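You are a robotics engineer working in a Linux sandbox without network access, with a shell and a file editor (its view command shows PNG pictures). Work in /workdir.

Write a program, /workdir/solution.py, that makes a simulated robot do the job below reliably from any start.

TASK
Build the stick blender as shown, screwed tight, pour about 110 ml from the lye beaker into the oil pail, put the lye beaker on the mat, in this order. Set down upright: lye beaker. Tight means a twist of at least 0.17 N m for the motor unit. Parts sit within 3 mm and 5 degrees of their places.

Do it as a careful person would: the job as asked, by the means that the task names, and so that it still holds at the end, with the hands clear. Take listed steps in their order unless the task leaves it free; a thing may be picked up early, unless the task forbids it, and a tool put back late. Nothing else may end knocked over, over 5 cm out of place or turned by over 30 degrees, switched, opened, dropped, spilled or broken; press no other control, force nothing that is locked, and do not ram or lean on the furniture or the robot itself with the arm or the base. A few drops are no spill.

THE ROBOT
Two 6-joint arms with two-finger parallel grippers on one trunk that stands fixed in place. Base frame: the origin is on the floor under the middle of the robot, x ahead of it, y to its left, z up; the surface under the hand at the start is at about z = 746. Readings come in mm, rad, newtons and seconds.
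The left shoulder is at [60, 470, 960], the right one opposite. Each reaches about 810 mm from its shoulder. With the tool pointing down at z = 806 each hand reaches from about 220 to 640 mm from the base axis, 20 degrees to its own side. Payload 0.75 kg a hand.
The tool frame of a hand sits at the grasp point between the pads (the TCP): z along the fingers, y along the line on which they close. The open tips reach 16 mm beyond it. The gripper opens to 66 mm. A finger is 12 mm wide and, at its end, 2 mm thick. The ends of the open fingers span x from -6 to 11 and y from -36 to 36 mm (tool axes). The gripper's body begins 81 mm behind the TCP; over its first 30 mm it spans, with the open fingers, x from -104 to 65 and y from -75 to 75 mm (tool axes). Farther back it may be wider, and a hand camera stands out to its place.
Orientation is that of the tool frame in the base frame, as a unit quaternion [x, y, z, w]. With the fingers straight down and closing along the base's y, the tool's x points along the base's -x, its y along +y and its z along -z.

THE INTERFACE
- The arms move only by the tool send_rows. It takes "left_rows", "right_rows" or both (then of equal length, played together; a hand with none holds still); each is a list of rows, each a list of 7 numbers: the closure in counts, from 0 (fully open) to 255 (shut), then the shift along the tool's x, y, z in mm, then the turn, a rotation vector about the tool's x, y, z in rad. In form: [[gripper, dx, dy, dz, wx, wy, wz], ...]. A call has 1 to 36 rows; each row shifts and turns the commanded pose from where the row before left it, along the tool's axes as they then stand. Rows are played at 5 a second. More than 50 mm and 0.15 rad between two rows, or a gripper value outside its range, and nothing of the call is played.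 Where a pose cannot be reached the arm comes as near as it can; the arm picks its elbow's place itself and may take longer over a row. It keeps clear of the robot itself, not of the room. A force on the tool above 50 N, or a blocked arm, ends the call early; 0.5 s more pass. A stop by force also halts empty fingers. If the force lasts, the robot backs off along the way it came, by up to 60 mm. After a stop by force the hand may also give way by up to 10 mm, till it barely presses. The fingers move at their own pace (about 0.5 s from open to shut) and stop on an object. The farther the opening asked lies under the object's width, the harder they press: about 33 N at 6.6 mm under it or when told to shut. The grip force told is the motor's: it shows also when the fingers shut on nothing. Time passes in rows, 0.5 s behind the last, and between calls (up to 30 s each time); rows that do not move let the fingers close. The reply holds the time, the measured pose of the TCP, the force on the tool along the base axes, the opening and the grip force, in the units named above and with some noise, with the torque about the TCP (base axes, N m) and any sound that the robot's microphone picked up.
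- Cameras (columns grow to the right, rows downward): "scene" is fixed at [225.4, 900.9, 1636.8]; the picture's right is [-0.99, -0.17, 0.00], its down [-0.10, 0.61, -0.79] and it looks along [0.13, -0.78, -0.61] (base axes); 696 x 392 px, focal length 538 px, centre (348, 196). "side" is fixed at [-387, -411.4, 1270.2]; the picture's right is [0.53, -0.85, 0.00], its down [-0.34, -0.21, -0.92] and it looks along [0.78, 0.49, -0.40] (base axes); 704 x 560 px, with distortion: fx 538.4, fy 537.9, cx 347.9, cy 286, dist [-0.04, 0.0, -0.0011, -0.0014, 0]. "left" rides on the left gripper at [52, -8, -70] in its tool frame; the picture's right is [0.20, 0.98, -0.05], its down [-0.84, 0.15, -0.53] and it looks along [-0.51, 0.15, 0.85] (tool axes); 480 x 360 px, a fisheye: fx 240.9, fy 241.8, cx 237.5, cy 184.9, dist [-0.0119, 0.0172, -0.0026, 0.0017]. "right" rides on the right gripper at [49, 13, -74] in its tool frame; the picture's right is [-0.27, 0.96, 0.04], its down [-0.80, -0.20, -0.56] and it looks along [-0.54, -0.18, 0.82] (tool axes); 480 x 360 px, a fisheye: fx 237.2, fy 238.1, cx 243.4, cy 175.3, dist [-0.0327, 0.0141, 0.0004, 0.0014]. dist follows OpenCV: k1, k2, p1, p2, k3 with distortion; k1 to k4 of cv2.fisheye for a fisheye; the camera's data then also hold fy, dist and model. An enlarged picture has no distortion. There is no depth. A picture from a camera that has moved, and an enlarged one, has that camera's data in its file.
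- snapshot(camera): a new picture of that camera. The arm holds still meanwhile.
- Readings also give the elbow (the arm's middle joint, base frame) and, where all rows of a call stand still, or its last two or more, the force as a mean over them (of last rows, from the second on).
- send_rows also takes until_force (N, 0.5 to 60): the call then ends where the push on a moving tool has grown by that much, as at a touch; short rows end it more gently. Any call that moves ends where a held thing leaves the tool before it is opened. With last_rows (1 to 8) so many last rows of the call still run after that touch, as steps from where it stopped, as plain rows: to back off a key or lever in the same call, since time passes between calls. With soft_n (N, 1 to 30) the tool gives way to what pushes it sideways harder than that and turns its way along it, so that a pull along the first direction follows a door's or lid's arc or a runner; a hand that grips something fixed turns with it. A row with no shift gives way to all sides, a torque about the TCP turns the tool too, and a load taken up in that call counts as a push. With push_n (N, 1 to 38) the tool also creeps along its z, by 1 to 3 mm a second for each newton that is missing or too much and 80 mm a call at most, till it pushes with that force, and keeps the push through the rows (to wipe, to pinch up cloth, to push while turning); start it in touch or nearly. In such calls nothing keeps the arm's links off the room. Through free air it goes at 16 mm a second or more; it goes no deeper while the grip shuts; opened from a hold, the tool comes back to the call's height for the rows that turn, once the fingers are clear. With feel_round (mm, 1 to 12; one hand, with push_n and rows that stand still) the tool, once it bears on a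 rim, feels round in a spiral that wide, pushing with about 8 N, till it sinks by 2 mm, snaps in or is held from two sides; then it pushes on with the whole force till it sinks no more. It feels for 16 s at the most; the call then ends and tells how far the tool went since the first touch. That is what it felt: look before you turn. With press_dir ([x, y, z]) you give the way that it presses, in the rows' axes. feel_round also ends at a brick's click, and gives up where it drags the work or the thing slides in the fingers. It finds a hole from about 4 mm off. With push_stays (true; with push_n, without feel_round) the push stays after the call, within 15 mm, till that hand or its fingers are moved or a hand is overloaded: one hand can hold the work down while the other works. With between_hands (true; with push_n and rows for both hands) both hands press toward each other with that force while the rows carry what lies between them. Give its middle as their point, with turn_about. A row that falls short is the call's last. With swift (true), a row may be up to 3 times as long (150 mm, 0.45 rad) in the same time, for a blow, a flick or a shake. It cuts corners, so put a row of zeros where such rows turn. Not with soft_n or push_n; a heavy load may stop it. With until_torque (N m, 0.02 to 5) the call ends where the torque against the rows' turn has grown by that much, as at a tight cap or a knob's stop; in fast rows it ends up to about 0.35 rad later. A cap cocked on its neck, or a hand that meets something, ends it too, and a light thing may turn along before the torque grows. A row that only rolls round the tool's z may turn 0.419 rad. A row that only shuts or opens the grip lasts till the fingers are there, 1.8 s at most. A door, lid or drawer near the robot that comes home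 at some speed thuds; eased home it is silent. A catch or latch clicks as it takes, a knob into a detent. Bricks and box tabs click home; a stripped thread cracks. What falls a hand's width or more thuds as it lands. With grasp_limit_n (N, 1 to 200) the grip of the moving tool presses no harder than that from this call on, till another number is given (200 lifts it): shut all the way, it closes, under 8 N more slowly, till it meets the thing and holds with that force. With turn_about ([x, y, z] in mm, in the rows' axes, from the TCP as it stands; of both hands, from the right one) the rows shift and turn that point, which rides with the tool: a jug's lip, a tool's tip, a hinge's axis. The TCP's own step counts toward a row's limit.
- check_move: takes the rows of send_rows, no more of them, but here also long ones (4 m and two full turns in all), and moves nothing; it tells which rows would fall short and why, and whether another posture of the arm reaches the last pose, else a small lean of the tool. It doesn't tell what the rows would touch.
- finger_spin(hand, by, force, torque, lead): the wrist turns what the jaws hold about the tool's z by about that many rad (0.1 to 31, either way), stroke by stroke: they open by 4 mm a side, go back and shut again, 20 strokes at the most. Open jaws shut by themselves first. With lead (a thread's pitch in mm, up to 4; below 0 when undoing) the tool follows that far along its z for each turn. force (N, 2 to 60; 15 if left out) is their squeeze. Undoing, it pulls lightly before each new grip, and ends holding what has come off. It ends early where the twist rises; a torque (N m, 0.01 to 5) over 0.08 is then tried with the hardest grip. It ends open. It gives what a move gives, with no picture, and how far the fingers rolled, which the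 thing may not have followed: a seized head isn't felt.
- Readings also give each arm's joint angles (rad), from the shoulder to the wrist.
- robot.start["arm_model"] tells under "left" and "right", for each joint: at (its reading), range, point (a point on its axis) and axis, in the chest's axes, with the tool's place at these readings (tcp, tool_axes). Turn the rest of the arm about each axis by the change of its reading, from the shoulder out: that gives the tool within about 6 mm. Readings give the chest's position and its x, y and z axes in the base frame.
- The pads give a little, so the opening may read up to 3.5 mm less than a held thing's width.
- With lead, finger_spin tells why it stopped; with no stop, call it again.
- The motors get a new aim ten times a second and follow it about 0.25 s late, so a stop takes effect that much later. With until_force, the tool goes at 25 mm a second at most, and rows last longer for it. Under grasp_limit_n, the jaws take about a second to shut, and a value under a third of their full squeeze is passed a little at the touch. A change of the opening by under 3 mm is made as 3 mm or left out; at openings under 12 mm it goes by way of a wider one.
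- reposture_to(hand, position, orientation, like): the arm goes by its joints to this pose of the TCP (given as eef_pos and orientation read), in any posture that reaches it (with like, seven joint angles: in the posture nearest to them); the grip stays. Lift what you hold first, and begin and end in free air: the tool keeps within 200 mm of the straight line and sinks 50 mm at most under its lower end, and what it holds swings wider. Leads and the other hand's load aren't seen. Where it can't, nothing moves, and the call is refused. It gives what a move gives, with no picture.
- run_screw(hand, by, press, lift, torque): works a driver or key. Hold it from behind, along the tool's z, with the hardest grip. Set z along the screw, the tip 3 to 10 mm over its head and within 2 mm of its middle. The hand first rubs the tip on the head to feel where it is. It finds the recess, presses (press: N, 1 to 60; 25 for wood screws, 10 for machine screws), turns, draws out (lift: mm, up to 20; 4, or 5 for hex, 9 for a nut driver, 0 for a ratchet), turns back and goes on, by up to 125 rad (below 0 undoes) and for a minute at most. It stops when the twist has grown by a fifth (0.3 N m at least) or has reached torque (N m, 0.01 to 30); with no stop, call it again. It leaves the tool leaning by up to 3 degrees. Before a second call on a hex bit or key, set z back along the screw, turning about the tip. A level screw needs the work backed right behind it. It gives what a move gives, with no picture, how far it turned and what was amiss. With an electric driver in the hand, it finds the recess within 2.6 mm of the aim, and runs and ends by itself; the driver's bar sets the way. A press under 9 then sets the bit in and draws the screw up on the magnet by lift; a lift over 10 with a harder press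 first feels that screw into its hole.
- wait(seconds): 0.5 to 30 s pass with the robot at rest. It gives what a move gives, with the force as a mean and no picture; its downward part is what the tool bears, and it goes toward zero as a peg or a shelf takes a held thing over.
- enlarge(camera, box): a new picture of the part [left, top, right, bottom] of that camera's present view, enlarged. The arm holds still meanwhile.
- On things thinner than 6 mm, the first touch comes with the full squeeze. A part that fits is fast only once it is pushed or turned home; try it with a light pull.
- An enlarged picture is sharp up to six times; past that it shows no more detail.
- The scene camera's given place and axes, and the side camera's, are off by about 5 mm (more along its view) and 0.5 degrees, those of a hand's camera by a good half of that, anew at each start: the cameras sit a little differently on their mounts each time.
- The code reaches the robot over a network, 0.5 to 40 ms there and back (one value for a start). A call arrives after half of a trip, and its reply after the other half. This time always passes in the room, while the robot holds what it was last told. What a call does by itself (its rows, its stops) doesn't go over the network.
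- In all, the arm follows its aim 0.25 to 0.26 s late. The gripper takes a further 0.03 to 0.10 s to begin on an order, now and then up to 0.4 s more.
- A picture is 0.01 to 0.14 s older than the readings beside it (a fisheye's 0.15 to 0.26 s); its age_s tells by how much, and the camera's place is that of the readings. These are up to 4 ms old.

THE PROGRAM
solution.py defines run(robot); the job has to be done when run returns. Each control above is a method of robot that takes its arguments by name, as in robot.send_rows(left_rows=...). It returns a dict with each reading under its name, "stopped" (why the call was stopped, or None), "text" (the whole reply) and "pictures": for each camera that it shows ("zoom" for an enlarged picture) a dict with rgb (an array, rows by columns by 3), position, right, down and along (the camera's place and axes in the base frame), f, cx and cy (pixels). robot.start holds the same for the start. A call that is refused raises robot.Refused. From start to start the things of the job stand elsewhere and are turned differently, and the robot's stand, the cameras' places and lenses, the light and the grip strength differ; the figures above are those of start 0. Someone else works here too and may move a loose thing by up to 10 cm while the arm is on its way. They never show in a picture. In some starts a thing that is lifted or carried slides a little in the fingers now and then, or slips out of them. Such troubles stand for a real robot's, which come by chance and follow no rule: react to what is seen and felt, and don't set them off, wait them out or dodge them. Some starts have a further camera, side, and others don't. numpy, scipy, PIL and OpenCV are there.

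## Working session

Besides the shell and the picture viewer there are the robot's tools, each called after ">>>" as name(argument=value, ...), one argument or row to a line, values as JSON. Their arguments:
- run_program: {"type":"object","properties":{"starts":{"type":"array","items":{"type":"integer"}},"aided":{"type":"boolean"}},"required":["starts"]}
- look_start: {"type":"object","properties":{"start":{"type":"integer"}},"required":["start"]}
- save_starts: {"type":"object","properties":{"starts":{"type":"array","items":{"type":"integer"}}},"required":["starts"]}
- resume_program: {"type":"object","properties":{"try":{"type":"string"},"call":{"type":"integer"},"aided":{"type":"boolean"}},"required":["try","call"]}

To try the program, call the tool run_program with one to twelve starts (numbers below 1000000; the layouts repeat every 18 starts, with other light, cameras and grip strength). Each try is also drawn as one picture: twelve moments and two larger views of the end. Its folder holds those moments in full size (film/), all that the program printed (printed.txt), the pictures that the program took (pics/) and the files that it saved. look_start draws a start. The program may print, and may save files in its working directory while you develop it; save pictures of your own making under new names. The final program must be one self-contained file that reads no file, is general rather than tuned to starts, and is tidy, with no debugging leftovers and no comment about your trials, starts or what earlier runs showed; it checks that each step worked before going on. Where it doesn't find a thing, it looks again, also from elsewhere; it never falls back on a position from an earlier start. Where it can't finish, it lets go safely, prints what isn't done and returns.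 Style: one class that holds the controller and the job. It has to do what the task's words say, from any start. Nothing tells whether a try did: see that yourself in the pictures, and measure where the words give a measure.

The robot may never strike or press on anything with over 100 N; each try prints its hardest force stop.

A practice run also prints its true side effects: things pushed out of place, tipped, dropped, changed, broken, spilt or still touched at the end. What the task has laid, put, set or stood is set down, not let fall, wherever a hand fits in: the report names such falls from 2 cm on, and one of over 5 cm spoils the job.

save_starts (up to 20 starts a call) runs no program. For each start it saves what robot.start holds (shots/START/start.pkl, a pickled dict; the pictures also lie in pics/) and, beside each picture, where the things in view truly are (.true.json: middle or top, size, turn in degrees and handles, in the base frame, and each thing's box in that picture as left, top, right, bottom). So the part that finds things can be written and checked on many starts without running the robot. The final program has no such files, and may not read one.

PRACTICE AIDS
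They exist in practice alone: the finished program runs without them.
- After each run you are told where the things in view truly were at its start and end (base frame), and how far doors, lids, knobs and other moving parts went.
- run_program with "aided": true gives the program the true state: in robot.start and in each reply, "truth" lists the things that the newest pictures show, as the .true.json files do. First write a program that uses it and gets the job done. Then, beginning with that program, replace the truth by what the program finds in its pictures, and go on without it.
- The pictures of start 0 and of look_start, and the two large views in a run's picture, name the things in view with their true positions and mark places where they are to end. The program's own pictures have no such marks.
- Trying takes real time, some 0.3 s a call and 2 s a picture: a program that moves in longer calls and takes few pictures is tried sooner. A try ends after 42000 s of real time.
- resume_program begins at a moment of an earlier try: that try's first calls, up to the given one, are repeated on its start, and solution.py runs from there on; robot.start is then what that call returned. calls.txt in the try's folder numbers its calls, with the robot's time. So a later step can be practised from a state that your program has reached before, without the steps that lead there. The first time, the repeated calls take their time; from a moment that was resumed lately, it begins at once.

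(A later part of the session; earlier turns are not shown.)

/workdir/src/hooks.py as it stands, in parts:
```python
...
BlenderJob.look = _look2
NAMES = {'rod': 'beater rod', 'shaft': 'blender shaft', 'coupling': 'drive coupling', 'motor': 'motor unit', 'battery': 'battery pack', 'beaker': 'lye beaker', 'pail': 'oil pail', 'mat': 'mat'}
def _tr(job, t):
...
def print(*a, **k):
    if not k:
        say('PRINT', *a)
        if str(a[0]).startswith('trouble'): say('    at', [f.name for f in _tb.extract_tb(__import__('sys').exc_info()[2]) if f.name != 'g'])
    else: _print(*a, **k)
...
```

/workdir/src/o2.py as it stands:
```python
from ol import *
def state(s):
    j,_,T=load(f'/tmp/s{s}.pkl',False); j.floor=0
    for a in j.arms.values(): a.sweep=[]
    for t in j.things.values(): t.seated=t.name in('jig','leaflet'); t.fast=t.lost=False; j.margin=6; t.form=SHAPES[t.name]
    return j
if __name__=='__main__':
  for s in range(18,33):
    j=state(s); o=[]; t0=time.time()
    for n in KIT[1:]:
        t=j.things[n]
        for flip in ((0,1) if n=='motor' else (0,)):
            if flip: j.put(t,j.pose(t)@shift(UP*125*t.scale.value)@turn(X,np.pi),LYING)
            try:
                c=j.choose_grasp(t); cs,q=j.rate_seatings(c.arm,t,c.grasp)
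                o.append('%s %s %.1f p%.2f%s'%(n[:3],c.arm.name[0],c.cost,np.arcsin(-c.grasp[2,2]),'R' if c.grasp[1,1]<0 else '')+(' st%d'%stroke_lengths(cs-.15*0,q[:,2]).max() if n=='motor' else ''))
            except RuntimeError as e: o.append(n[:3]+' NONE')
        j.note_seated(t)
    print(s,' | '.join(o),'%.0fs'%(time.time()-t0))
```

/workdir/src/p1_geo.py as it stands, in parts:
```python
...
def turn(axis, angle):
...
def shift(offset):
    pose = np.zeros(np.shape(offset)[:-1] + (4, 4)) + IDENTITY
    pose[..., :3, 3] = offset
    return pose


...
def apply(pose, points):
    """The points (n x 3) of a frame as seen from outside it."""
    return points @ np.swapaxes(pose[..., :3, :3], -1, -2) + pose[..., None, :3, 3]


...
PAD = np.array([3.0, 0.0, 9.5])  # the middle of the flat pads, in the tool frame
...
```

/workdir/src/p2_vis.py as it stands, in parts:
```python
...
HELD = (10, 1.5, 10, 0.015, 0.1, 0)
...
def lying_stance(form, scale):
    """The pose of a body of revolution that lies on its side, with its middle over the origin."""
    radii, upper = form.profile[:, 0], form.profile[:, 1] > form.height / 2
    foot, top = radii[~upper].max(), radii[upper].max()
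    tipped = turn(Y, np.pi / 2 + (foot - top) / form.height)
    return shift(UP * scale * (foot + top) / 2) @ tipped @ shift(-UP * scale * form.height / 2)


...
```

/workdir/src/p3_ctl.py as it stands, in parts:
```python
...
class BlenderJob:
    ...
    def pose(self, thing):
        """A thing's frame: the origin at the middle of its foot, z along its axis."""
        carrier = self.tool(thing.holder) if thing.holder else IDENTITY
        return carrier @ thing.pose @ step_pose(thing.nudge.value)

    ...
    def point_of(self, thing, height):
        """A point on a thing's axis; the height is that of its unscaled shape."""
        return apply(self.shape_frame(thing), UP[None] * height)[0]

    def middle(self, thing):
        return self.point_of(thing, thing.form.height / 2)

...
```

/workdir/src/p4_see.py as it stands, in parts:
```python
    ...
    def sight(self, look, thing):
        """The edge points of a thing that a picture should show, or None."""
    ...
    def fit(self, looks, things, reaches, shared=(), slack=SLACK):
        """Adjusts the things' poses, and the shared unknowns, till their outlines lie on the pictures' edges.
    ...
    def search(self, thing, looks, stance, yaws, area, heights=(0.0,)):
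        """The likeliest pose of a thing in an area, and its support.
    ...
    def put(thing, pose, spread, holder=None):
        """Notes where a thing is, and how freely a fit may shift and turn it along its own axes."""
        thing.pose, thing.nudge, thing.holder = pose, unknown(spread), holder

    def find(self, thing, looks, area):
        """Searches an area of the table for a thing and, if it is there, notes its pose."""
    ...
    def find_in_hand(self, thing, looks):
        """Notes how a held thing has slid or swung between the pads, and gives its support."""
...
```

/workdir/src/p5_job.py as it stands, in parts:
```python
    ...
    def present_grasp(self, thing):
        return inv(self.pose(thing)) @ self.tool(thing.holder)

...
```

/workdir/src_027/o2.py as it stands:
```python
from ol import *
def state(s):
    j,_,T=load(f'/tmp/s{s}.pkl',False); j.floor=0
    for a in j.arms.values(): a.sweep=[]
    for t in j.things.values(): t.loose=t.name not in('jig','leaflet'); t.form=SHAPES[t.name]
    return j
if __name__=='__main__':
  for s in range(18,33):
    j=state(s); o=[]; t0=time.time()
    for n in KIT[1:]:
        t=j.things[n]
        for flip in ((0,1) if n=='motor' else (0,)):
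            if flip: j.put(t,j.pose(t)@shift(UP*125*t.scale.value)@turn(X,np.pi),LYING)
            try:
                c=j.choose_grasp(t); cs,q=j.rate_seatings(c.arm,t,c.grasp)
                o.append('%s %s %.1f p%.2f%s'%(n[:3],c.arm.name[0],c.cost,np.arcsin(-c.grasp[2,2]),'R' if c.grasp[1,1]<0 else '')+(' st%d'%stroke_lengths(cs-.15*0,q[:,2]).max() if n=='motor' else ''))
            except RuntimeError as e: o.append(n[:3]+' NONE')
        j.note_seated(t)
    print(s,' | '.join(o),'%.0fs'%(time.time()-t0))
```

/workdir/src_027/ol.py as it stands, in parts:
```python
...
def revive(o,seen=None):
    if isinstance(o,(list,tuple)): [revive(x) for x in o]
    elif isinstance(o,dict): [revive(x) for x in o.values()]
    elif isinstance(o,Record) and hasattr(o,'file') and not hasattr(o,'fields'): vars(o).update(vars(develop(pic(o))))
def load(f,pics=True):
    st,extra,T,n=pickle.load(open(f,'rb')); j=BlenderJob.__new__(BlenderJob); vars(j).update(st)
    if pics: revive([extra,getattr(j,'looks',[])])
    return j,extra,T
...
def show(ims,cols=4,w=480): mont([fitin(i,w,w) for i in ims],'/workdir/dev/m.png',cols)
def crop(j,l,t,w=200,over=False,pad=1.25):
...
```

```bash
        return min(OPENING, HANDLING[thing.name].width + 24) if thing.name != "shaft" else OPENING

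    @staticmethod
    def lifted(thing, tools):
        return shift(UP * (CARRY_HEIGHT if thing.name == "beaker" else LIFT)) @ tools

    def rate_holds(self, arm, thing, grasp, poses, start=None):
        """Costs, joints and poses of holding a thing on the table, for each spin of each pose about its axis.

        The hand's path runs from above down to the thing, and from there back.
        """
        poses = (poses.reshape(-1, 1, 4, 4) @ turn(Z, SPINS)).reshape(-1, 4, 4)
        tools = poses @ grasp
        paths = [self.lifted(thing, tools)] + [self.drawn_back(tools, APPROACH * share) for share in (0, 0.5, 1)]
        costs, q = self.rate_paths(arm, np.stack(paths, 1), start, gap=self.open_gap(thing), touching=[thing.name, "mat"],
                                   cargo=None if start is None else (thing, inv(grasp)))
        return costs + 4 * abs(tools[:, Z, Y]), q, poses

    def choose_grasp(self, thing, rate_goal, pitches=None, margins=MARGINS):
        """The arm, grasp, spin and approach posture that serve best for taking a thing and for what is to follow."""
        handling, best = HANDLING[thing.name], Record(cost=np.inf)
        ways = list(itertools.product((0, np.pi), enumerate(pitches or handling.pitches), self.arms.values()))
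        for self.margin in margins:
            for roll, (rank, pitch), arm in ways:
                grasp = self.grasp(thing, handling.grip, pitch, roll)
                costs, q, _ = self.rate_holds(arm, thing, grasp, self.pose(thing))
                costs += 0.1 * rank + 0.5 * roll
                for i in costs.reshape(-1, 6).argmin(1) + np.arange(0, len(SPINS), 6):
                    cost = costs[i] + (rate_goal(arm, grasp, q[i, 0]) if costs[i] < best.cost else 0)
                    if cost < best.cost:
                        best = Record(cost=cost, arm=arm, grasp=grasp, spin=SPINS[i], posture=q[i, -1])
            if best.cost < np.inf:
                break
        return best

    @staticmethod
    def grips(arm, thing):
        return abs(arm.gap + 1.5 - HANDLING[thing.name].width * thing.scale.value[0]) < 4

    def close_on(self, arm, thing):
        """Shuts the fingers gently on a thing; tells whether they meet it."""
        width = HANDLING[thing.name].width * thing.scale.value[0]
        for gap in (width + 8, width + 2, width - 3, 0):
            if gap < arm.gap - 3:
                self.set_gap(arm, gap, grasp_limit_n=20 if thing.name == "beaker" else 200)
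        self.pause()
        return self.grips(arm, thing)

    def let_go(self, arm, gap=OPENING, rise=0.3):
        """Opens the fingers and draws the hand back."""
        arm.held, arm.load = None, 0.0
        tool = self.tool(arm)
        self.line(arm, tool, NO_FORCE)
        self.set_gap(arm, min(gap, arm.gap + 7))
        self.set_gap(arm, gap)
        self.line(arm, self.drawn_back(tool, APPROACH, rise), stride=10)

    def pick(self, thing, rate_goal, pitches=None):
        """Takes a thing from the table and lifts it. Gives the arm that holds it."""
        for _ in range(5):
            choice = self.choose_grasp(thing, rate_goal, pitches)
            if choice.cost == np.inf:
                break
            arm = choice.arm
            self.park(self.other(arm))
            self.set_gap(arm, self.open_gap(thing))
            self.travel(arm, self.raised(arm, choice.posture))
            if not self.still_in_place(arm, thing, 330):
                continue
            self.go(arm, choice.posture)
            self.settle(arm, self.drawn_back(self.pose(thing) @ turn(Z, choice.spin) @ choice.grasp, APPROACH - 12), within=1.5)
            if not self.still_in_place(arm, thing, 230):
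                continue
            pose = self.pose(thing) @ turn(Z, choice.spin)
            self.line(arm, pose @ choice.grasp, stride=8)
            self.settle(arm, pose @ choice.grasp, within=0.8)
            hold = inv(self.tool(arm)) @ pose
            if self.close_on(arm, thing):
                self.put(thing, hold, HELD, arm)
                arm.held, arm.load = thing, HANDLING[thing.name].weight
                self.line(arm, self.lifted(thing, pose @ choice.grasp), stride=8)
                return arm
            self.let_go(arm, self.open_gap(thing), rise=1)
        raise RuntimeError(f"the {thing.name} cannot be taken")

    def lower(self, arm, goal, stride=3.0):
        """Lowers the tool to a pose till it is borne up. Gives how far above that pose it has stopped."""
        height = self.tool(arm)[Z, 3] - goal[Z, 3]
        while True:
            height -= max(stride, min(8, height / 5))
            self.line(arm, shift(UP * height) @ goal, NO_FORCE)
            above = self.tool(arm)[Z, 3] - goal[Z, 3]
            if above - height > 4.5 + max(height, 0) / 30 or height < -12:
                return above

    def free_poses(self, thing):
        """Poses in which a thing could rest at free spots of the table near it."""
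        spots = np.column_stack(grid(np.arange(290, 600, 50), np.arange(-400, 520, 50), 0))
        gaps = [distance_to(other.form, apply(inv(self.shape_frame(other)), spots))
                for other in self.things.values() if other is not thing]
        merits = np.minimum(np.min(gaps, 0), 130) - norm(spots - self.middle(thing), axis=1) / 8
        poses = shift(spots[np.argsort(-merits)[:8]]) @ turn(Z, np.arange(8) * 0.75 * np.pi)
        return np.concatenate([poses, poses @ lying_stance(thing.form, thing.scale.value)]) if thing.name == "motor" else poses

    def carry_over(self, arm, thing, poses):
        """Brings a held thing above the handiest of some poses on the table, and gives that pose."""
        grasp, upright = self.present_grasp(thing), thing.name == "beaker"
        costs, q, poses = self.rate_holds(arm, thing, grasp, poses, arm.q if upright else None)
        if costs.min() == np.inf:
            raise RuntimeError(f"the {thing.name} cannot be set down")
        if upright:
            self.line(arm, self.lifted(thing, poses[costs.argmin()] @ grasp))
        else:
            self.travel(arm, q[costs.argmin(), 0])
        return poses[costs.argmin()]

    def set_down(self, arm, thing, pose):
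        goal = pose @ self.present_grasp(thing)
        self.settle(arm, shift(UP * LIFT / 2) @ goal, within=1.5)
        self.lower(arm, goal)
        self.put(thing, pose, STANDING if pose[Z, Z] > 0.5 else LYING)
        self.let_go(arm, self.open_gap(thing), rise=1)

    # ------------------------------------------------------------------------------------- building

    def stack(self):
        """The jig and the parts that are in it."""
        return [name for name in KIT if self.things[name].seated]

    def seat_of(self, part):
        """Where a part's foot goes: over what it goes onto, at its height in the jig."""
        handling = HANDLING[part.name]
        below = self.things[handling.onto]
        return self.point_of(below, below.form.height) * [1, 1, 0] + UP * self.point_of(self.things["jig"], handling.seat)

    def note_seated(self, part):
        self.put(part, shift(self.seat_of(part)), SEATED)
        part.seated = True

    def rate_seatings(self, arm, part, grasp):
        """Costs and joints of lowering a part into its seat and drawing back, for each spin about its axis."""
        handling = HANDLING[part.name]
        tools = shift(self.seat_of(part)) @ turn(Z, SPINS) @ grasp
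        above = (handling.entry - handling.seat) * part.scale.value + 2 * HOVER
        paths = [shift(UP * above * share) @ tools for share in (1, 0.5, 0)] + [self.drawn_back(tools, APPROACH, 0.3)]
        costs, q = self.rate_paths(arm, np.stack(paths, 1), gap=self.open_gap(part), touching=self.stack(), cargo=(part, inv(grasp)))
        if part.name == "motor":  # it is best set on where a long clockwise stroke begins
            costs = costs + 0.15 * (STROKE - stroke_lengths(costs, q[:, 2]))
        return costs, q

    def seating_cost(self, part, arm, grasp, _posture):
        return self.rate_seatings(arm, part, grasp)[0].min()

    def prospect(self, part, pose):
        """What it will cost to take a part from a pose and seat it, once those before it are in the jig."""
        things, self.things = self.things, {name: Record(**vars(thing)) for name, thing in self.things.items()}
        for name in PARTS[:PARTS.index(part.name)]:
            self.note_seated(self.things[name])
        part = self.things[part.name]
        self.put(part, pose, FIXED)
        cost = self.choose_grasp(part, partial(self.seating_cost, part), margins=MARGINS[:1]).cost
        self.things = things
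        return cost

    def lay_ready(self, part):
        """Moves a part to a free spot if it could not be mounted from where it is."""
        if self.prospect(part, self.pose(part)) < np.inf:
            return
        poses = np.array([pose for pose in self.free_poses(part) if self.prospect(part, pose) < 3])
        pitches = [sign * pitch for sign in (1, -1) for pitch in HANDLING[part.name].pitches]

        def placing_cost(arm, grasp, _posture):
            return self.rate_holds(arm, part, grasp, poses)[0].min()

        if len(poses) and self.choose_grasp(part, placing_cost, pitches).cost < np.inf:
            arm = self.pick(part, placing_cost, pitches)
            pose = self.carry_over(arm, part, poses)
            self.measure_held(part, [])
            self.set_down(arm, part, pose)
            self.park(arm)

    def upright_tool(self, part, foot):
        """The tool pose nearest to the present one in which a held part stands upright with its foot at a point."""
        pose = self.pose(part)
        return shift(foot) @ turn(Z, np.arctan2(-pose[X, Y], pose[Y, Y])) @ self.present_grasp(part)

    def set_on(self, arm, part):
        """Carries a held part over its seat, lines it up by sight and lowers it as far as it goes by itself."""
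        handling, scale = HANDLING[part.name], part.scale.value[0]
        costs, q = self.rate_seatings(arm, part, self.present_grasp(part))
        if costs.min() == np.inf:
            raise RuntimeError(f"the {part.name} cannot be brought to its seat")
        self.travel(arm, q[costs.argmin(), 0])
        arm.sweep = list(q[costs.argmin(), ::-1])
        seat, clear = self.seat_of(part), (handling.entry - handling.seat) * scale
        self.watch(self.other(arm), seat + np.column_stack(grid([-35, 35], [-35, 35], [0, clear, clear + 40])), (0.15, 0.7))
        arm.sweep = []
        self.measure_held(part, self.stack())
        for attempt in range(6):
            self.line(arm, self.upright_tool(part, self.seat_of(part) + UP * (clear + HOVER)), stride=8)
            self.measure_held(part, self.stack())
            goal = self.upright_tool(part, self.seat_of(part) + (attempt > 1) * 1.2 * spoke(attempt * np.pi / 2))
            self.settle(arm, shift(UP * (clear + 5)) @ goal, place(inv(self.present_grasp(part))))
            self.heard = ""
            felt = self.lower(arm, goal)
            self.measure_held(part, self.stack())
            seen = self.point_of(part, 0) - self.seat_of(part)
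            if norm(seen[:2]) < 3 and (felt + seen[Z]) / 2 < handling.rests * scale + 2:
                return
        raise RuntimeError(f"the {part.name} does not go into its seat")

    def bear_down(self, arm, tool, force):
        """Presses straight down with a force, staying on the vertical through a tool pose."""
        self.line(arm, shift(UP * (self.tool(arm)[Z, 3] - tool[Z, 3] - (force > 0))) @ tool, -UP * force)

    def click_home(self, arm, part):
        """Presses harder and harder till a click is heard; tells whether one was."""
        tool = self.tool(arm)
        for force in (10, 16, 21, 25, 29, 33, 37):
            if "snap" in self.heard or self.tool(arm)[Z, 3] < tool[Z, 3] - HANDLING[part.name].rests - 4:
                break
            self.bear_down(arm, tool, force)
        self.bear_down(arm, tool, force / 2)
        self.bear_down(arm, tool, 0)
        return "snap" in self.heard

    def reach_stack(self, tools, gap, rise, for_strokes=False):
        """Brings the hand that does it best to one of some tool poses at the stack, and gives its arm."""
        paths = np.stack([self.drawn_back(tools, APPROACH * share, rise) for share in (1, 0.5, 0)], 1)
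        best = Record(cost=np.inf)
        for arm in self.arms.values():
            self.park(arm)
        for arm in self.arms.values():
            costs, q = self.rate_paths(arm, paths, gap=gap, touching=self.stack())
            if for_strokes:
                costs = costs + 0.15 * (STROKE - stroke_lengths(costs, q[:, 2]))
            if costs.min() < best.cost:
                best = Record(cost=costs.min(), arm=arm, posture=q[costs.argmin(), 0], tool=tools[costs.argmin()])
        if best.cost == np.inf:
            raise RuntimeError("no hand reaches the stack")
        self.set_gap(best.arm, gap)
        self.travel(best.arm, best.posture)
        self.line(best.arm, best.tool, stride=8)
        self.settle(best.arm, best.tool)
        return best.arm

    def push_home(self, part):
        """Clicks a part home with the tips of the shut fingers; tells whether it clicked."""
        top = shift(self.point_of(part, part.form.height) + UP * HOVER)
        tools = top @ heading(*grid(SPINS, (1.3, 1.05, 0.8))) @ shift(-FINGERTIP)
        arm = self.reach_stack(tools, 0, 2)
        self.heard = ""
        self.lower(arm, shift(-UP * HOVER) @ self.tool(arm))
        clicked = self.click_home(arm, part)
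        self.line(arm, self.drawn_back(self.tool(arm), APPROACH, 2))
        self.set_gap(arm, OPENING)
        return clicked

    def screw_tight(self, arm, motor):
        """Turns the gripped motor clockwise, stroke by stroke; tells whether the twist rose to that of a tight thread."""
        tool, axis = self.tool(arm), shift(self.seat_of(motor))
        tools = axis @ turn(Z, SPINS) @ inv(axis) @ tool
        self.park(self.other(arm))
        costs, q = self.rate_paths(arm, np.stack([tools, self.drawn_back(tools, APPROACH, 0.3)], 1),
                                   bends=np.sign(arm.q[4:5]), gap=OPENING, touching=self.stack())
        costs[0] = 0
        steps = max(2, stroke_lengths(costs, q[:, 0])[0])
        twists, rises = [[] for _ in range(steps)], []

        def swung(first, last):
            level = shift(UP * (self.tool(arm)[Z, 3] - tool[Z, 3]))
            spins = -SPINS[1] * np.linspace(first, last, 2 * abs(last - first) + 1)[1:]
            return self.path_through(arm, level @ axis @ turn(Z, spins) @ inv(axis) @ tool)

        for count in range(56):
            step = count % steps
            if count and not step:
                self.bear_down(arm, self.tool(arm), 0)
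                self.set_gap(arm, OPENING)
                self.follow(arm, swung(steps, 0))
                self.settle(arm, tool, within=0.7)
                if not self.close_on(arm, motor):
                    raise RuntimeError("the motor is not between the fingers")
            self.follow(arm, swung(step, step + 1), -UP * SCREW_PRESS)
            rises.append(arm.twist - np.median(twists[step]) if twists[step] else 0.0)
            twists[step].append(arm.twist)
            self.trace(SPINS[1] * (count + 1), rises[-1])
            if min(rises[-3:]) > TIGHT:
                break
        self.bear_down(arm, self.tool(arm), 0)
        return min(rises[-3:]) > TIGHT

    def check_seat(self, part):
        """Looks at a part in the stack; gives how far it is above its seat."""
        looks = self.glance(self.middle(part) - UP * 20, part.form.height + 90, self.arms.values())
        offsets = np.column_stack(grid(*[np.arange(-2.0, 3.0)] * 2, np.arange(-1.0, 10.0)))
        scores = self.support(part, self.views(looks, part), self.pose(part), offsets, 0.8, part.clarity / 2)
        if scores.max() < 0.4 * part.clarity:
            part.seated = part.fast = False
            part.lost = True
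            raise RuntimeError(f"the {part.name} is not in its seat")
        part.nudge.value[:3] += offsets[(scores - 0.004 * norm(offsets, axis=1)).argmax()]
        self.fit(looks, [self.things[name] for name in self.stack()], [2, 1.5, 1, 0.7, 0.5])
        return (self.point_of(part, 0) - self.seat_of(part))[Z]

    def mount(self, name):
        """Puts a part into its seat and makes it fast."""
        part, clicks = self.things[name], name in ("coupling", "battery")
        if not part.seated:
            for later in PARTS[PARTS.index(name):]:
                self.lay_ready(self.things[later])
            arm = self.pick(part, partial(self.seating_cost, part))
            self.set_on(arm, part)
            part.fast = self.click_home(arm, part) if clicks else name != "motor"
            self.note_seated(part)
            arm.held, arm.load = None, 0.0
            if name == "motor":
                part.fast = self.screw_tight(arm, part)
            self.let_go(arm, self.open_gap(part))
        elif not part.fast and name == "motor":
            tools = self.pose(part) @ turn(Z, SPINS) @ self.grasp(part, HANDLING[name].grip, HANDLING[name].pitches[0])
            arm = self.reach_stack(tools, OPENING, 0.3, for_strokes=True)
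            part.fast = self.close_on(arm, part) and self.screw_tight(arm, part)
            self.let_go(arm)
        elif not part.fast:
            part.fast = self.push_home(part)
        height = self.check_seat(part)
        if not part.fast:
            raise RuntimeError(f"the {name} is not fast; it is {height:.1f} mm above its seat")
        for arm in self.arms.values():
            self.park(arm)

    # -------------------------------------------------------------------------------------- pouring

    def pouring_poses(self, bearing, side, extra, tilts):
        """The beaker's poses as it tilts toward the pail's middle along a bearing.

        The hand points to a side of that bearing, and the lip is an extra height above the lowest one possible.
        """
        pail, beaker = self.things["pail"], SHAPES["beaker"]
        height = np.minimum(LIP_INSET / np.tan(tilts) + RIM_GAP / np.sin(tilts) + pail.form.height,
                            beaker.height * np.cos(tilts) + CARRY_HEIGHT)
        lips = (height + extra)[..., None] * UP + [LIP_INSET - pail_bore(pail.form.height), 0, 0]
        return (shift(place(self.pose(pail))) @ turn(Z, bearing) @ shift(lips) @ turn(Y, tilts)
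                @ shift([-beaker.radius, 0, -beaker.height]) @ turn(Z, side))

    def plan_pour(self, arm, grasp, start):
        """The best way to carry the beaker from a posture to the pail, to pour, and to go on to the mat."""
        beaker = self.things["beaker"]
        ways = np.column_stack(grid(SPINS[::2], np.radians([-110, -90, -70, -50, 50, 70, 90, 110]), (0, 25)))
        tools = self.pouring_poses(*ways.T[..., None], TILTS[::11]) @ grasp
        costs, q = self.rate_paths(arm, tools, start, gap=HANDLING["beaker"].width, cargo=(beaker, inv(grasp)))
        costs += 0.5 * abs(np.cos(ways[:, 1])) + ways[:, 2] / 50
        for i in np.argsort(costs)[:6]:
            if costs[i] < np.inf:
                onward = self.rate_holds(arm, beaker, grasp, self.on_mat(), q[i, -tools.shape[1]])[0].min()
                if onward < np.inf:
                    return Record(cost=costs[i] + onward, way=ways[i], postures=list(q[i]))
        return Record(cost=np.inf)

    def on_mat(self):
        mat = self.things["mat"]
        return shift(self.point_of(mat, mat.form.height))

    def tilt_beaker(self, arm, way, first, last, pace):
        tilts = np.linspace(first, last, int(abs(last - first) / pace) + 2)[1:]
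        self.follow(arm, self.path_through(arm, self.pouring_poses(*way, tilts) @ self.present_grasp(arm.held)))

    def pour_lye(self):
        """Pours in stages. The rise in the pail tells how full the beaker was, and so how far to tilt it."""
        beaker, pail = self.things["beaker"], self.things["pail"]
        arm = self.pick(beaker, lambda *hold: self.plan_pour(*hold).cost)
        watcher, fills, tilt = self.other(arm), [], TILTS[0]
        for _ in range(3):
            plan = self.plan_pour(arm, self.present_grasp(beaker), arm.q)
            if plan.cost == np.inf:
                raise RuntimeError("the beaker cannot be brought to the pail")
            self.line(arm, self.pouring_poses(*plan.way, tilt) @ self.present_grasp(beaker))
            arm.sweep = plan.postures[-9:]
            self.watch(watcher, self.middle(pail) + 0.8 * pail.form.radius * spoke(SPINS), (0.6, 1.0))
            arm.sweep = []
            if self.still_in_place(watcher, pail, 260):
                break
            self.park(watcher)
        else:
            raise RuntimeError("the pail does not stay in its place")
        self.measure_held(beaker, ["pail"])
        self.line(arm, self.pouring_poses(*plan.way, tilt) @ self.present_grasp(beaker))
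        if self.first_level is None:
            self.first_level = self.level_in_pail()
        fill = beaker_volume(tilt)
        for share in (0.7, 0.7, 0.85, 0.95, 1.0):
            goal = max(tilt, np.interp(share * DOSE - fill, -beaker_volume(TILTS), TILTS))
            self.tilt_beaker(arm, plan.way, tilt, goal, 0.012 if fills else 0.025)
            tilt = goal
            self.pause(2.5)
            poured = pail_volume(self.first_level, self.level_in_pail())
            fills.append(poured + beaker_volume(tilt))
            fill = max(np.median(fills[-3:]), DOSE)
            self.trace_pour(arm, tilt, poured, fills[-1])
        self.lye_poured = True
        self.tilt_beaker(arm, plan.way, tilt, TILTS[0], 0.04)
        print(f"poured {poured:.0f} ml")

    def put_beaker_on_mat(self):
        beaker, mat = self.things["beaker"], self.things["mat"]

        def placing_cost(arm, grasp, posture):
            return self.rate_holds(arm, beaker, grasp, self.on_mat(), posture)[0].min()

        arm = beaker.holder or self.pick(beaker, placing_cost)
        watcher = self.other(arm)
        for _ in range(3):
            self.park(watcher)
            pose = self.carry_over(arm, beaker, self.on_mat())
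            arm.sweep = list(self.path_through(arm, self.drawn_back(pose @ self.present_grasp(beaker), np.array([[0], [APPROACH]]))))
            self.watch(watcher, self.middle(mat) + 0.7 * mat.form.radius * spoke(SPINS), (0.5, 1.2))
            arm.sweep = []
            if self.still_in_place(watcher, mat, 260):
                break
        self.measure_held(beaker, ["mat"])
        self.set_down(arm, beaker, pose)
        self.still_in_place(arm, beaker, 260)
        if abs(place(inv(self.pose(mat)) @ self.pose(beaker))[:2]).max() > mat.form.slab[X] - beaker.form.radius:
            raise RuntimeError("the beaker is not on the mat")

    # -------------------------------------------------------------------------------- the whole job

    def tidy_up(self):
        """Sets down what the hands hold, finds what they have lost, and parks them."""
        self.pause()
        for arm in self.arms.values():
            arm.sweep, thing = [], arm.held
            if thing and self.grips(arm, thing):
                top = max(self.point_of(self.things[name], SHAPES[name].height)[Z] for name in self.stack())
                foot = self.point_of(thing, 0) - self.point_of(self.things["jig"], 0)
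                if norm(foot[:2]) < 30 and foot[Z] < top + HOVER:
                    self.line(arm, shift(UP * (top + HOVER - foot[Z])) @ self.tool(arm), stride=8)
                self.park(self.other(arm))
                self.set_down(arm, thing, self.carry_over(arm, thing, self.free_poses(thing)))
            elif thing or arm.closure == 255:
                if thing:
                    self.put(thing, self.pose(thing), STANDING)
                    thing.lost = True
                self.let_go(arm)
        for thing in list(self.things.values()):
            if thing.lost:
                self.find_again(self.arms["left" if self.middle(thing)[Y] > 0 else "right"], thing)
        for arm in self.arms.values():
            self.park(arm)

    def attempt(self, *actions):
        """Runs some actions; tells whether they went through."""
        try:
            for action in actions:
                action()
        except (RuntimeError, self.robot.Refused) as trouble:
            print(f"trouble: {trouble}")
            return False
        return True

    def run(self, first=0):
        steps = [("find the things", self.survey), *((f"mount the {name}", partial(self.mount, name)) for name in PARTS),
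                 ("pour the lye", self.pour_lye), ("put the beaker on the mat", self.put_beaker_on_mat)][first:]
        while steps and (self.attempt(steps[0][1]) or any(self.attempt(self.tidy_up, steps[0][1]) for _ in range(3))):
            steps.pop(0)
        if not any(self.attempt(self.tidy_up) for _ in range(3)):
            steps.append(("clear the hands", self.tidy_up))
        print("not done: " + ", ".join(name for name, _ in steps) if steps else "all done")


def run(robot):
    BlenderJob(robot).run()
E
cat > e.py <<'E'
from ed import *
rep('p1_geo.py','PLATFORM =','FINGERTIP = np.array([3.0, 0.0, 16.0])\nPLATFORM =')
rep('p4_see.py','fast=False,','fast=False, lost=False,')
rep('p4_see.py','''        self.things[thing.name] = thing
        return True''','''        self.things[thing.name], thing.lost = thing, False
        return True''')
rep('p5_job.py',"        self.lye_poured = True\n","")
rep('p3_ctl.py',"        self.lye_poured = False\n","")
rep('p4_see.py','looks = self.glance(self.middle(thing), width, [arm])','looks = self.glance(self.middle(thing), width, [other for other in self.arms.values() if other is arm or other.held])')
between('hooks.py',"_wrap('mount'","_wrap('presence'",'''_wrap('mount', pre=lambda j, t: '=========== ' + t, save=True)
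_wrap('pour_lye', pre=lambda j: '===========', save=True)
_wrap('put_beaker_on_mat', pre=lambda j: '===========', save=True)
_wrap('tidy_up', pre=lambda j: '===========', save=True)
_wrap('push_home', lambda j, r, t: str(r))
_wrap('carry_over', lambda j, r, a, t, p: '%s %s' % (t.name, place(r).round()), save=True)
_wrap('level_in_pail', save=True)
_wrap('plan_pour', lambda j, r, a, g, s: a.held and '%.2f %s' % (r.cost, getattr(r, 'way', '')))
_cg = BlenderJob.choose_grasp
def _cg2(j, t, *a, **k):
    c = _cg(j, t, *a, **k)
    if not k: say('  choose_grasp', t.name, 'margin', j.margin, '%s cost %.2f pitch %.2f%s q %s' % (c.arm.name, c.cost, np.arcsin(-c.grasp[2, 2]), 'R' * int(c.grasp[1, 1] < 0), c.posture) if c.cost < 99 else 'NONE')
    return c
BlenderJob.choose_grasp = _cg2
_print = print
def print(*a, **k):
    if not k:
        say('PRINT', *a)
        if str(a[0]).startswith('trouble'): say('    at', [f.name for f in _tb.extract_tb(__import__('sys').exc_info()[2]) if f.name != 'g'])
    else: _print(*a, **k)
def _trace_pour(self, arm, tilt, poured, fill):
    say('  pour tilt %.1f (%.1f) poured %.1f fill %.1f' % (np.degrees(tilt), np.degrees(np.arccos(self.pose(arm.held)[2, 2])), poured, fill), 'pics', DEV.pics, 'true tilt', DEV.truth.get('lye beaker', {}).get('tilt'), [{k: v for k, v in DEV.truth.get(n, {}).items() if k not in ('name', 'centre', 'size', 'yaw', 'tilt', 'foot_top_z', 'top')} for n in ('lye beaker', 'oil pail')])
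BlenderJob.trace_pour = _trace_pour
''')
between('hooks.py',"_wrap('close_on'","_settle = ",'''_wrap('close_on', lambda j, r, a, t: '%s gap %.1f' % (r, a.gap) if not r or t.name == 'beaker' else None)
def _fih(j, r, t, L): DEV.fih = '%.2f n=%d' % (r, len(L))
_wrap('find_in_hand', _fih, save=True)
_wrap('measure_held', lambda j, r, t, *a: '%s pad %s %s %s' % (DEV.fih, apply(j.present_grasp(t), PAD[None])[0].round(1), _tr(j, t), '%03d' % DEV.dumps) + (' foot %s' % (j.point_of(t, 0) - j.seat_of(t)).round(1) if t.name in PARTS else ''))
_wrap('lower', lambda j, r, *a: '%.1f' % r)
_wrap('click_home', lambda j, r, a, g: '%s' % r)
_wrap('check_seat', lambda j, r, t: '%.1f %s' % (r, _tr(j, t)), save=True)
_wrap('screw_tight', lambda j, r, *a: str(r), save=True)
''')
rep('hooks.py',"    if DEV.truth and (round(np.degrees(turned)) % 50 == 0 or turned > 5.6):","    if DEV.truth and (turned < .2 or turned > 5.9):")
rep('hooks.py',"    else: job = BlenderJob(robot)\n    try: job.run()","    else: job = BlenderJob(robot)\n    try: job.run(len(job.things) and 1 + sum(job.things[n].fast for n in PARTS) + (job.first_level is not None))")
rep('o2.py',"t.loose=t.name not in('jig','leaflet')","t.seated=t.name in('jig','leaflet'); t.fast=t.lost=False; j.margin=6")
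E
python e.py; sh build.sh; cat > t.py <<'E'
from o2 import *
for s in range(int(sys.argv[1]),33,2):
    j=state(s); t0=time.time(); o=['%.1f'%j.prospect(j.things[n],j.pose(j.things[n])) for n in PARTS]; t1=time.time()
    for n in PARTS: j.note_seated(j.things[n])
    b=j.things['beaker']; c=j.choose_grasp(b,lambda *h:j.plan_pour(*h).cost)
    if c.cost<99:
        q=j.joints(c.arm,j.lifted(b,j.pose(b)@turn(Z,c.spin)@c.grasp),np.sign(c.posture[4])); p=j.plan_pour(c.arm,c.grasp,q)
        o+=[j.margin,c.arm.name,'%.2f p%.2f%s'%(c.cost,np.arcsin(-c.grasp[2,2]),'R' if c.grasp[1,1]<0 else ''),c.posture,p.way,p.postures[-1]]
    print(s,*o,'%.0f %.0fs'%(t1-t0,time.time()-t1),flush=True)
print(beaker_volume(np.radians([1,52,60,70,82,89])))
E
python t.py 18 > /tmp/a 2>&1 & python t.py 19 > /tmp/b 2>&1; wait; cat /tmp/a /tmp/b
```

```text
def rep(f,a,b,n=1):
    s=open('/workdir/src/'+f).read(); assert s.count(a)>=1,(f,a); assert n==0 or s.count(a)==n,(f,a,s.count(a)); open('/workdir/src/'+f,'w').write(s.replace(a,b))
def between(f,a,b,new):
    s=open('/workdir/src/'+f).read(); i=s.index(a); k=s.index(b,i+1) if b else len(s); open('/workdir/src/'+f,'w').write(s[:i]+new+s[k:])
18 0.3 0.6 0.7 1.4 0.3 6.0 right 1.55 p0.30 [ 0.2   0.47  2.33 -1.65 -1.3   0.39] [ 1.05 -0.87  0.  ] [ 0.95  0.66  1.41  2.28 -1.48 -2.78] 1 3s
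20 0.3 0.5 1.0 1.1 0.3 6.0 right 1.89 p0.80 [ 0.77  0.63  1.5   0.71  1.52 -2.34] [0.35 0.87 0.  ] [ 0.38  0.76  1.36  0.74  1.91 -0.4 ] 1 2s
22 0.3 0.6 0.7 1.0 0.3 6.0 right 1.48 p0.45 [ 0.05  0.85  1.33  1.11  1.55 -2.21] [0.7  0.87 0.  ] [ 0.63  0.59  1.6   0.8   1.62 -0.47] 1 3s
24 0.4 0.6 inf 0.9 0.3 6.0 right 1.50 p0.45 [ 0.23  0.76  1.52  1.26  1.16 -2.2 ] [0.7  0.87 0.  ] [ 0.45  0.53  1.73  0.51  1.69 -0.7 ] 1 2s
26 0.3 1.0 0.6 0.8 0.3 6.0 right 1.58 p0.30 [ 0.28  0.74  1.67  1.16  1.51 -2.48] [0.35 0.87 0.  ] [ 0.7   0.89  0.97  0.89  1.41 -0.07] 1 4s
28 0.3 0.5 1.0 0.9 0.3 6.0 right 1.55 p0.30 [ 0.49  0.44  2.37 -1.17 -1.08  0.26] [0.35 0.87 0.  ] [ 0.44  0.72  1.3  -2.27 -1.45  2.8 ] 1 3s
30 0.3 0.5 1.0 1.6 0.3 6.0 right 1.49 p0.45 [ 0.39  0.72  1.55  1.72  0.64 -2.19] [0.35 0.87 0.  ] [ 0.58  0.59  1.56  0.81  1.51 -0.36] 1 2s
32 0.2 0.5 1.0 1.3 0.3 6.0 right 1.68 p0.30 [ 0.51  0.68  1.8   1.5   1.2  -2.45] [ 2.09 -0.87  0.  ] [ 0.9   1.01  0.73 -0.81  0.81 -0.68] 1 5s
[193.64 119.68  95.05  53.44  11.59   0.  ]
19 0.3 0.5 1.1 1.3 0.4 6.0 right 1.48 p0.45 [-0.23  0.52  2.05 -2.04 -1.3   0.52] [0.35 0.87 0.  ] [ 0.35  0.49  1.81 -2.41 -1.49  2.53] 1 2s
21 0.3 0.6 0.8 1.7 0.4 6.0 right 1.55 p0.30 [ 0.16  0.45  2.32 -1.42 -1.21  0.4 ] [ 1.05 -0.87  0.  ] [ 0.93  0.67  1.37  2.37 -1.48 -2.81] 1 4s
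23 0.3 0.6 0.6 1.0 0.3 6.0 right 1.54 p0.45 [-0.33  0.33  2.43 -1.72 -1.1   0.43] [ 0.    1.22 25.  ] [ 0.47  0.9   1.1  -1.85 -1.39  2.88] 1 3s
25 0.3 0.6 1.2 1.5 0.3 6.0 right 1.54 p0.45 [ 0.22  0.66  1.72  0.96  1.55 -2.47] [ 0.35  1.22 25.  ] [ 0.8   0.56  1.79  1.36  1.36 -0.61] 1 5s
27 0.3 0.6 1.1 1.3 0.4 6.0 right 1.55 p0.30 [-0.56  0.46  2.41 -1.77 -1.32  0.37] [0.7  0.87 0.  ] [ 0.28  0.49  1.74 -2.48 -1.61  2.48] 1 3s
29 0.3 0.5 0.8 1.2 0.3 6.0 right 1.46 p0.45 [ 0.3   0.68  1.64  1.19  1.43 -2.32] [ 2.09 -0.87  0.  ] [ 0.71  0.89  1.   -0.9   0.76 -0.54] 1 4s
31 0.3 0.5 1.2 inf 0.3 6.0 right 1.51 p0.45 [-0.29  0.35  2.42 -2.18 -1.34  0.32] [0.35 0.87 0.  ] [ 0.52  0.51  1.76 -2.3  -1.46  2.68] 1 3s
[193.64 119.68  95.05  53.44  11.59   0.  ]
```

```bash
cd /workdir/src && rm -f ../dev/m.png; cat > t.py <<'E'
from o2 import *
def up(j):
    for t in j.things.values(): t.seated=not t.loose
ims=[]
for f in sorted(glob.glob('/workdir/runs/027_start23/st/*_find.pkl')):
    j,(t,L,A),T=load(f,False)
    if t.name!='motor': continue
    revive(L); up(j); t.seated=False; t0=time.time()
    print(j.search(t,L,lying_stance(t.form,t.scale.value),(0,2*np.pi),A)); j.find(t,L,A); print(j.middle(t),T['motor unit']['centre'],t.scale.value,time.time()-t0)
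    ims+=[crop(j,l,t,240,True) for l in L if j.sight(l,t) and len(j.sight(l,t).points)>60][:16]
show(ims,8,240)
# in-hand test
for f in sorted(glob.glob('/workdir/runs/027_start32/st/*_find_in_hand.pkl'))+['/workdir/runs/027_start19/st/029_find_in_hand.pkl']+sorted(glob.glob('/workdir/runs/027_start23/st/*_find_in_hand.pkl'))[:3]:
    j,(t,L),T=load(f); up(j); P0=t.pose.copy(); rng=np.random.default_rng(0); o=[]; t0=time.time()
    for k in range(7):
        j.put(t,shift(PAD)@turn(Y,(k>0)*rng.uniform(-.25,.25))@shift(-PAD)@P0@shift((k>0)*rng.uniform(-1,1,3)*[5,0,15]*(.3 if t.name=='coupling' else 1)),HELD,t.holder)
        s=j.find_in_hand(t,L); j.fit(L,[t],[2,1.5,1,.7,.5,.5]); p=j.point_of(t,0); d=j.pose(t)[:3,2]
        if k==0: p0,d0=p,d; o.append(str(apply(j.present_grasp(t),PAD[None])[0]))
        o.append('%.2f/%.1f/%.1f'%(s,norm(p-p0),57*norm(d-d0)))
    print(t.name,*o,'%.1fs'%((time.time()-t0)/7))
E
python t.py
```

```text
(array([[ -0.  ,   0.42,  -0.91, 414.54],
       [ -0.  ,  -0.91,  -0.42, 204.96],
       [ -1.  ,   0.  ,   0.  ,  28.22],
       [  0.  ,   0.  ,   0.  ,   1.  ]]), np.float64(0.6747983347382307))
[355.22 177.61  28.22] [352.0, 179.0, 771.0] [1.05] 17.7949640750885
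rod [  2.55  -0.18 108.95] 0.54/0.0/0.0 0.50/0.4/0.3 0.52/0.6/0.8 0.52/0.6/0.8 0.54/0.6/1.0 0.53/0.5/0.7 0.54/0.6/1.0 0.1s
shaft [ 1.9  -0.14 63.4 ] 0.45/0.0/0.0 0.44/0.1/0.0 0.45/0.2/0.0 0.43/0.1/0.0 0.45/0.2/0.0 0.44/0.3/0.0 0.44/0.1/0.0 0.2s
coupling [ 0.92 -0.82 13.96] 0.62/0.0/0.0 0.64/0.0/0.0 0.66/0.0/0.0 0.64/0.0/0.2 0.64/0.0/0.0 0.63/0.0/0.0 0.65/0.0/0.1 0.1s
motor [ 0.94  0.04 65.82] 0.51/0.0/0.0 0.54/0.2/0.0 0.57/0.2/0.0 0.55/0.2/0.0 0.56/0.2/0.0 0.54/0.2/0.0 0.55/0.2/0.0 0.2s
battery [ 0.73 -0.46 27.3 ] 0.60/0.0/0.0 0.58/0.0/0.0 0.58/0.1/0.0 0.61/0.1/0.0 0.59/0.1/0.0 0.61/0.1/0.0 0.60/0.1/0.0 0.1s
rod [  0.68   0.79 105.85] 0.43/0.0/0.0 0.40/0.1/0.0 0.37/0.0/0.0 0.41/0.1/0.0 0.39/0.1/0.0 0.41/0.1/0.0 0.44/0.0/0.0 0.1s
rod [  1.93   0.47 119.79] 0.47/0.0/0.0 0.50/0.0/0.0 0.52/0.1/0.0 0.49/0.1/0.0 0.52/0.1/0.0 0.48/0.1/0.5 0.50/0.1/0.0 0.1s
shaft [ 1.15  0.36 69.46] 0.50/0.0/0.0 0.47/0.0/0.0 0.46/0.0/0.0 0.46/0.0/0.0 0.46/0.0/0.0 0.45/0.0/0.0 0.46/0.0/0.0 0.2s
coupling [-0.4  -0.37 13.29] 0.60/0.0/0.0 0.65/0.0/0.0 0.65/0.0/0.0 0.60/0.0/0.0 0.62/0.0/0.0 0.62/0.0/0.0 0.64/0.0/0.0 0.1s
```

View /workdir/dev/m.png

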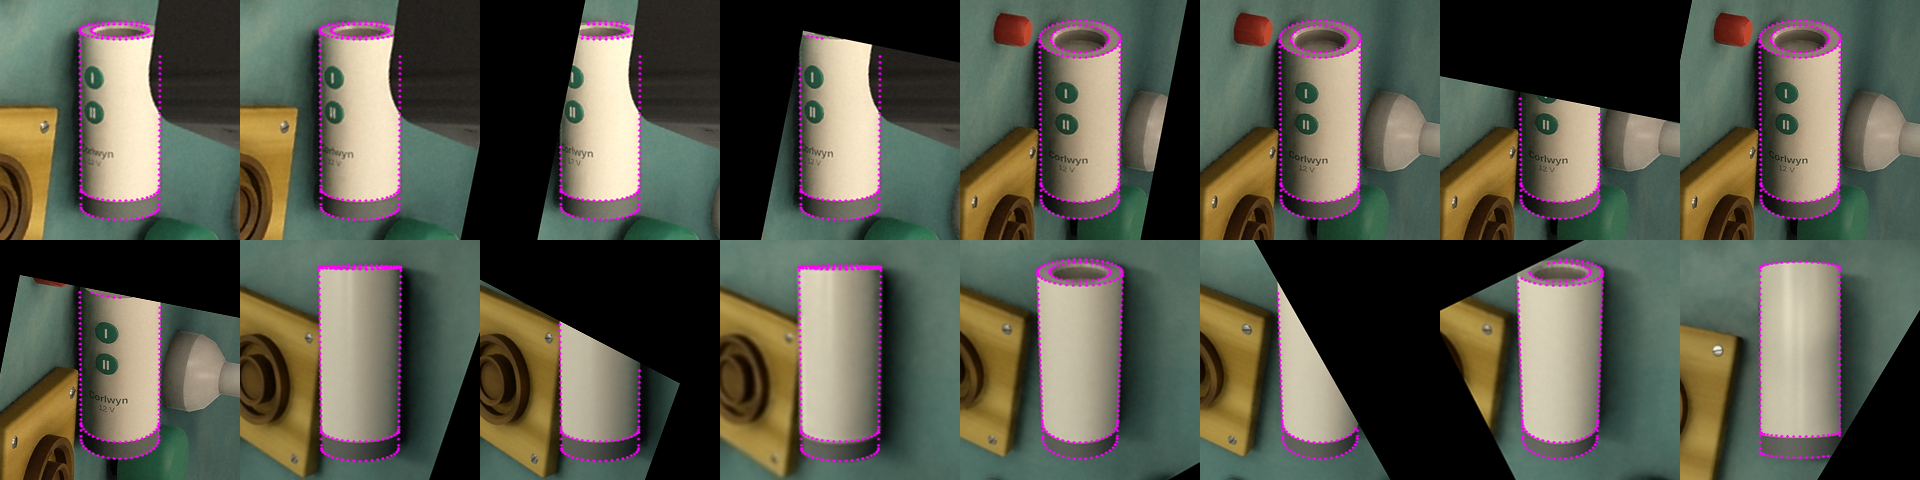

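>>> run_program(
  starts=[19,23,24,26,31,33],
  aided=true,
)

```text
start 19: the program ran to its end; ended at 874 s after 747 calls; force stops 0; side effects: none; picture: runs/028_start19/film.png
truly, at the start (base frame, mm): beater rod middle [362.0, 162.0, 802.0], turned -54.0 degrees; blender shaft middle [550.0, 207.0, 799.0], turned 136.0 degrees; drive coupling middle [339.0, 218.0, 744.0], turned -132.0 degrees; motor unit middle [289.0, 417.0, 760.0], turned -110.0 degrees; battery pack middle [354.0, -10.0, 757.0], turned 135.0 degrees; lye beaker middle [409.0, -335.0, 782.0], turned 10.0 degrees; oil pail middle [388.0, -202.0, 782.0], turned 98.0 degrees; mat top [522.0, -365.0, 738.0], turned -84.0 degrees
truly, at the end (base frame, mm): beater rod middle [467.0, -18.0, 824.0], turned 167.0 degrees; blender shaft middle [468.0, -18.0, 814.0], turned 85.0 degrees; drive coupling middle [467.0, -18.0, 893.0], turned 171.0 degrees; motor unit middle [468.0, -18.0, 926.0], turned 98.0 degrees; battery pack middle [468.0, -18.0, 997.0], turned 105.0 degrees; lye beaker middle [525.0, -364.0, 785.0], turned 0.0 degrees; oil pail middle [388.0, -202.0, 782.0], turned 98.0 degrees; mat top [522.0, -365.0, 738.0], turned -84.0 degrees

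start 23: the program ran to its end; ended at 453 s after 388 calls; force stops 0; side effects: none; picture: runs/028_start23/film.png
truly, at the start (base frame, mm): beater rod middle [547.0, 163.0, 819.0], turned 12.0 degrees; blender shaft middle [377.0, 418.0, 816.0], turned 173.0 degrees; drive coupling middle [287.0, 57.0, 753.0], turned -41.0 degrees; motor unit middle [352.0, 179.0, 771.0], turned 25.0 degrees; battery pack middle [435.0, 297.0, 768.0], turned 42.0 degrees; lye beaker middle [378.0, -345.0, 790.0], turned 168.0 degrees; oil pail middle [521.0, -45.0, 790.0], turned -96.0 degrees; mat top [541.0, -260.0, 746.0], turned -76.0 degrees
truly, at the end (base frame, mm): beater rod middle [439.0, 75.0, 844.0], turned 127.0 degrees; blender shaft middle [439.0, 75.0, 833.0], turned -110.0 degrees; drive coupling middle [433.0, 74.0, 925.0], turned -13.0 degrees; motor unit middle [352.0, 179.0, 771.0], turned 25.0 degrees; battery pack middle [435.0, 297.0, 768.0], turned 42.0 degrees; lye beaker middle [378.0, -345.0, 790.0], turned 168.0 degrees; oil pail middle [521.0, -45.0, 790.0], turned -96.0 degrees; mat top [541.0, -260.0, 746.0], turned -76.0 degrees

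start 24: the program ran to its end; ended at 1584 s after 1397 calls; force stops 0; side effects: none; picture: runs/028_start24/film.png
truly, at the start (base frame, mm): beater rod middle [221.0, 93.0, 812.0], turned -22.0 degrees; blender shaft middle [301.0, 182.0, 808.0], turned 154.0 degrees; drive coupling middle [522.0, -27.0, 746.0], turned 136.0 degrees; motor unit middle [382.0, 320.0, 764.0], turned -142.0 degrees; battery pack middle [254.0, 327.0, 761.0], turned -139.0 degrees; lye beaker middle [521.0, -154.0, 783.0], turned -22.0 degrees; oil pail middle [347.0, -193.0, 783.0], turned 109.0 degrees; mat top [459.0, -362.0, 739.0], turned -87.0 degrees
truly, at the end (base frame, mm): beater rod middle [420.0, -13.0, 837.0], turned -102.0 degrees; blender shaft middle [420.0, -13.0, 825.0], turned 117.0 degrees; drive coupling middle [420.0, -13.0, 914.0], turned 85.0 degrees; motor unit middle [420.0, -13.0, 951.0], turned 111.0 degrees; battery pack middle [254.0, 327.0, 761.0], turned -139.0 degrees; lye beaker middle [521.0, -154.0, 783.0], turned -22.0 degrees; oil pail middle [347.0, -193.0, 783.0], turned 109.0 degrees; mat top [459.0, -362.0, 739.0], turned -87.0 degrees

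start 26: the program ran to its end; ended at 1222 s after 1158 calls; force stops 0; side effects: none; picture: runs/028_start26/film.png
truly, at the start (base frame, mm): beater rod middle [270.0, 173.0, 824.0], turned 81.0 degrees; blender shaft middle [222.0, 299.0, 821.0], turned 151.0 degrees; drive coupling middle [345.0, 517.0, 758.0], turned 26.0 degrees; motor unit middle [321.0, 320.0, 776.0], turned 86.0 degrees; battery pack middle [478.0, 336.0, 773.0], turned -147.0 degrees; lye beaker middle [373.0, -148.0, 795.0], turned -110.0 degrees; oil pail middle [453.0, 34.0, 795.0], turned 20.0 degrees; mat top [521.0, -146.0, 750.0], turned -79.0 degrees
truly, at the end (base frame, mm): beater rod middle [434.0, 194.0, 850.0], turned 110.0 degrees; blender shaft middle [434.0, 194.0, 838.0], turned 100.0 degrees; drive coupling middle [434.0, 194.0, 928.0], turned -23.0 degrees; motor unit middle [434.0, 194.0, 966.0], turned 25.0 degrees; battery pack middle [491.0, 445.0, 773.0], turned -27.0 degrees; lye beaker middle [373.0, -148.0, 795.0], turned -110.0 degrees; oil pail middle [453.0, 34.0, 795.0], turned 20.0 degrees; mat top [521.0, -146.0, 750.0], turned -79.0 degrees

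start 31: the program ran to its end; ended at 489 s after 404 calls; force stops 1, the hardest at 50 N; side effects: sb motor is still touched; picture: runs/028_start31/film.png
truly, at the start (base frame, mm): beater rod middle [546.0, 289.0, 807.0], turned 113.0 degrees; blender shaft middle [454.0, 259.0, 804.0], turned -55.0 degrees; drive coupling middle [347.0, 21.0, 746.0], turned -26.0 degrees; motor unit middle [565.0, -9.0, 763.0], turned -103.0 degrees; battery pack middle [276.0, 49.0, 760.0], turned 70.0 degrees; lye beaker middle [286.0, -332.0, 784.0], turned -173.0 degrees; oil pail middle [380.0, -131.0, 784.0], turned -8.0 degrees; mat top [427.0, -317.0, 740.0], turned -95.0 degrees
truly, at the end (base frame, mm): beater rod middle [435.0, 34.0, 830.0], turned 130.0 degrees; blender shaft middle [436.0, 34.0, 819.0], turned 158.0 degrees; drive coupling middle [435.0, 34.0, 901.0], turned -14.0 degrees; motor unit middle [576.0, 43.0, 766.0], turned 167.0 degrees; battery pack middle [276.0, 49.0, 760.0], turned 70.0 degrees; lye beaker middle [286.0, -332.0, 784.0], turned -173.0 degrees; oil pail middle [380.0, -131.0, 784.0], turned -8.0 degrees; mat top [427.0, -317.0, 740.0], turned -95.0 degrees; leaflet middle [728.0, 34.0, 861.0], turned -103.0 degrees; mica jar middle [832.0, 389.0, 762.0], turned -115.0 degrees

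start 33: the program ran to its end; ended at 577 s after 505 calls; force stops 0; side effects: none; picture: runs/028_start33/film.png
truly, at the start (base frame, mm): beater rod middle [546.0, -11.0, 830.0], turned 59.0 degrees; blender shaft middle [323.0, 207.0, 827.0], turned 141.0 degrees; drive coupling middle [416.0, 262.0, 762.0], turned -117.0 degrees; motor unit middle [266.0, 44.0, 780.0], turned -90.0 degrees; battery pack middle [481.0, 192.0, 777.0], turned 88.0 degrees; lye beaker middle [242.0, -172.0, 799.0], turned 98.0 degrees; oil pail middle [384.0, -118.0, 799.0], turned -86.0 degrees; mat top [404.0, -324.0, 754.0], turned -100.0 degrees
truly, at the end (base frame, mm): beater rod middle [445.0, 24.0, 856.0], turned 24.0 degrees; blender shaft middle [445.0, 25.0, 844.0], turned 147.0 degrees; drive coupling middle [445.0, 24.0, 936.0], turned -168.0 degrees; motor unit middle [266.0, 44.0, 780.0], turned -90.0 degrees; battery pack middle [481.0, 192.0, 777.0], turned 88.0 degrees; lye beaker middle [242.0, -172.0, 799.0], turned 98.0 degrees; oil pail middle [384.0, -118.0, 799.0], turned -86.0 degrees; mat top [404.0, -324.0, 754.0], turned -100.0 degrees
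```

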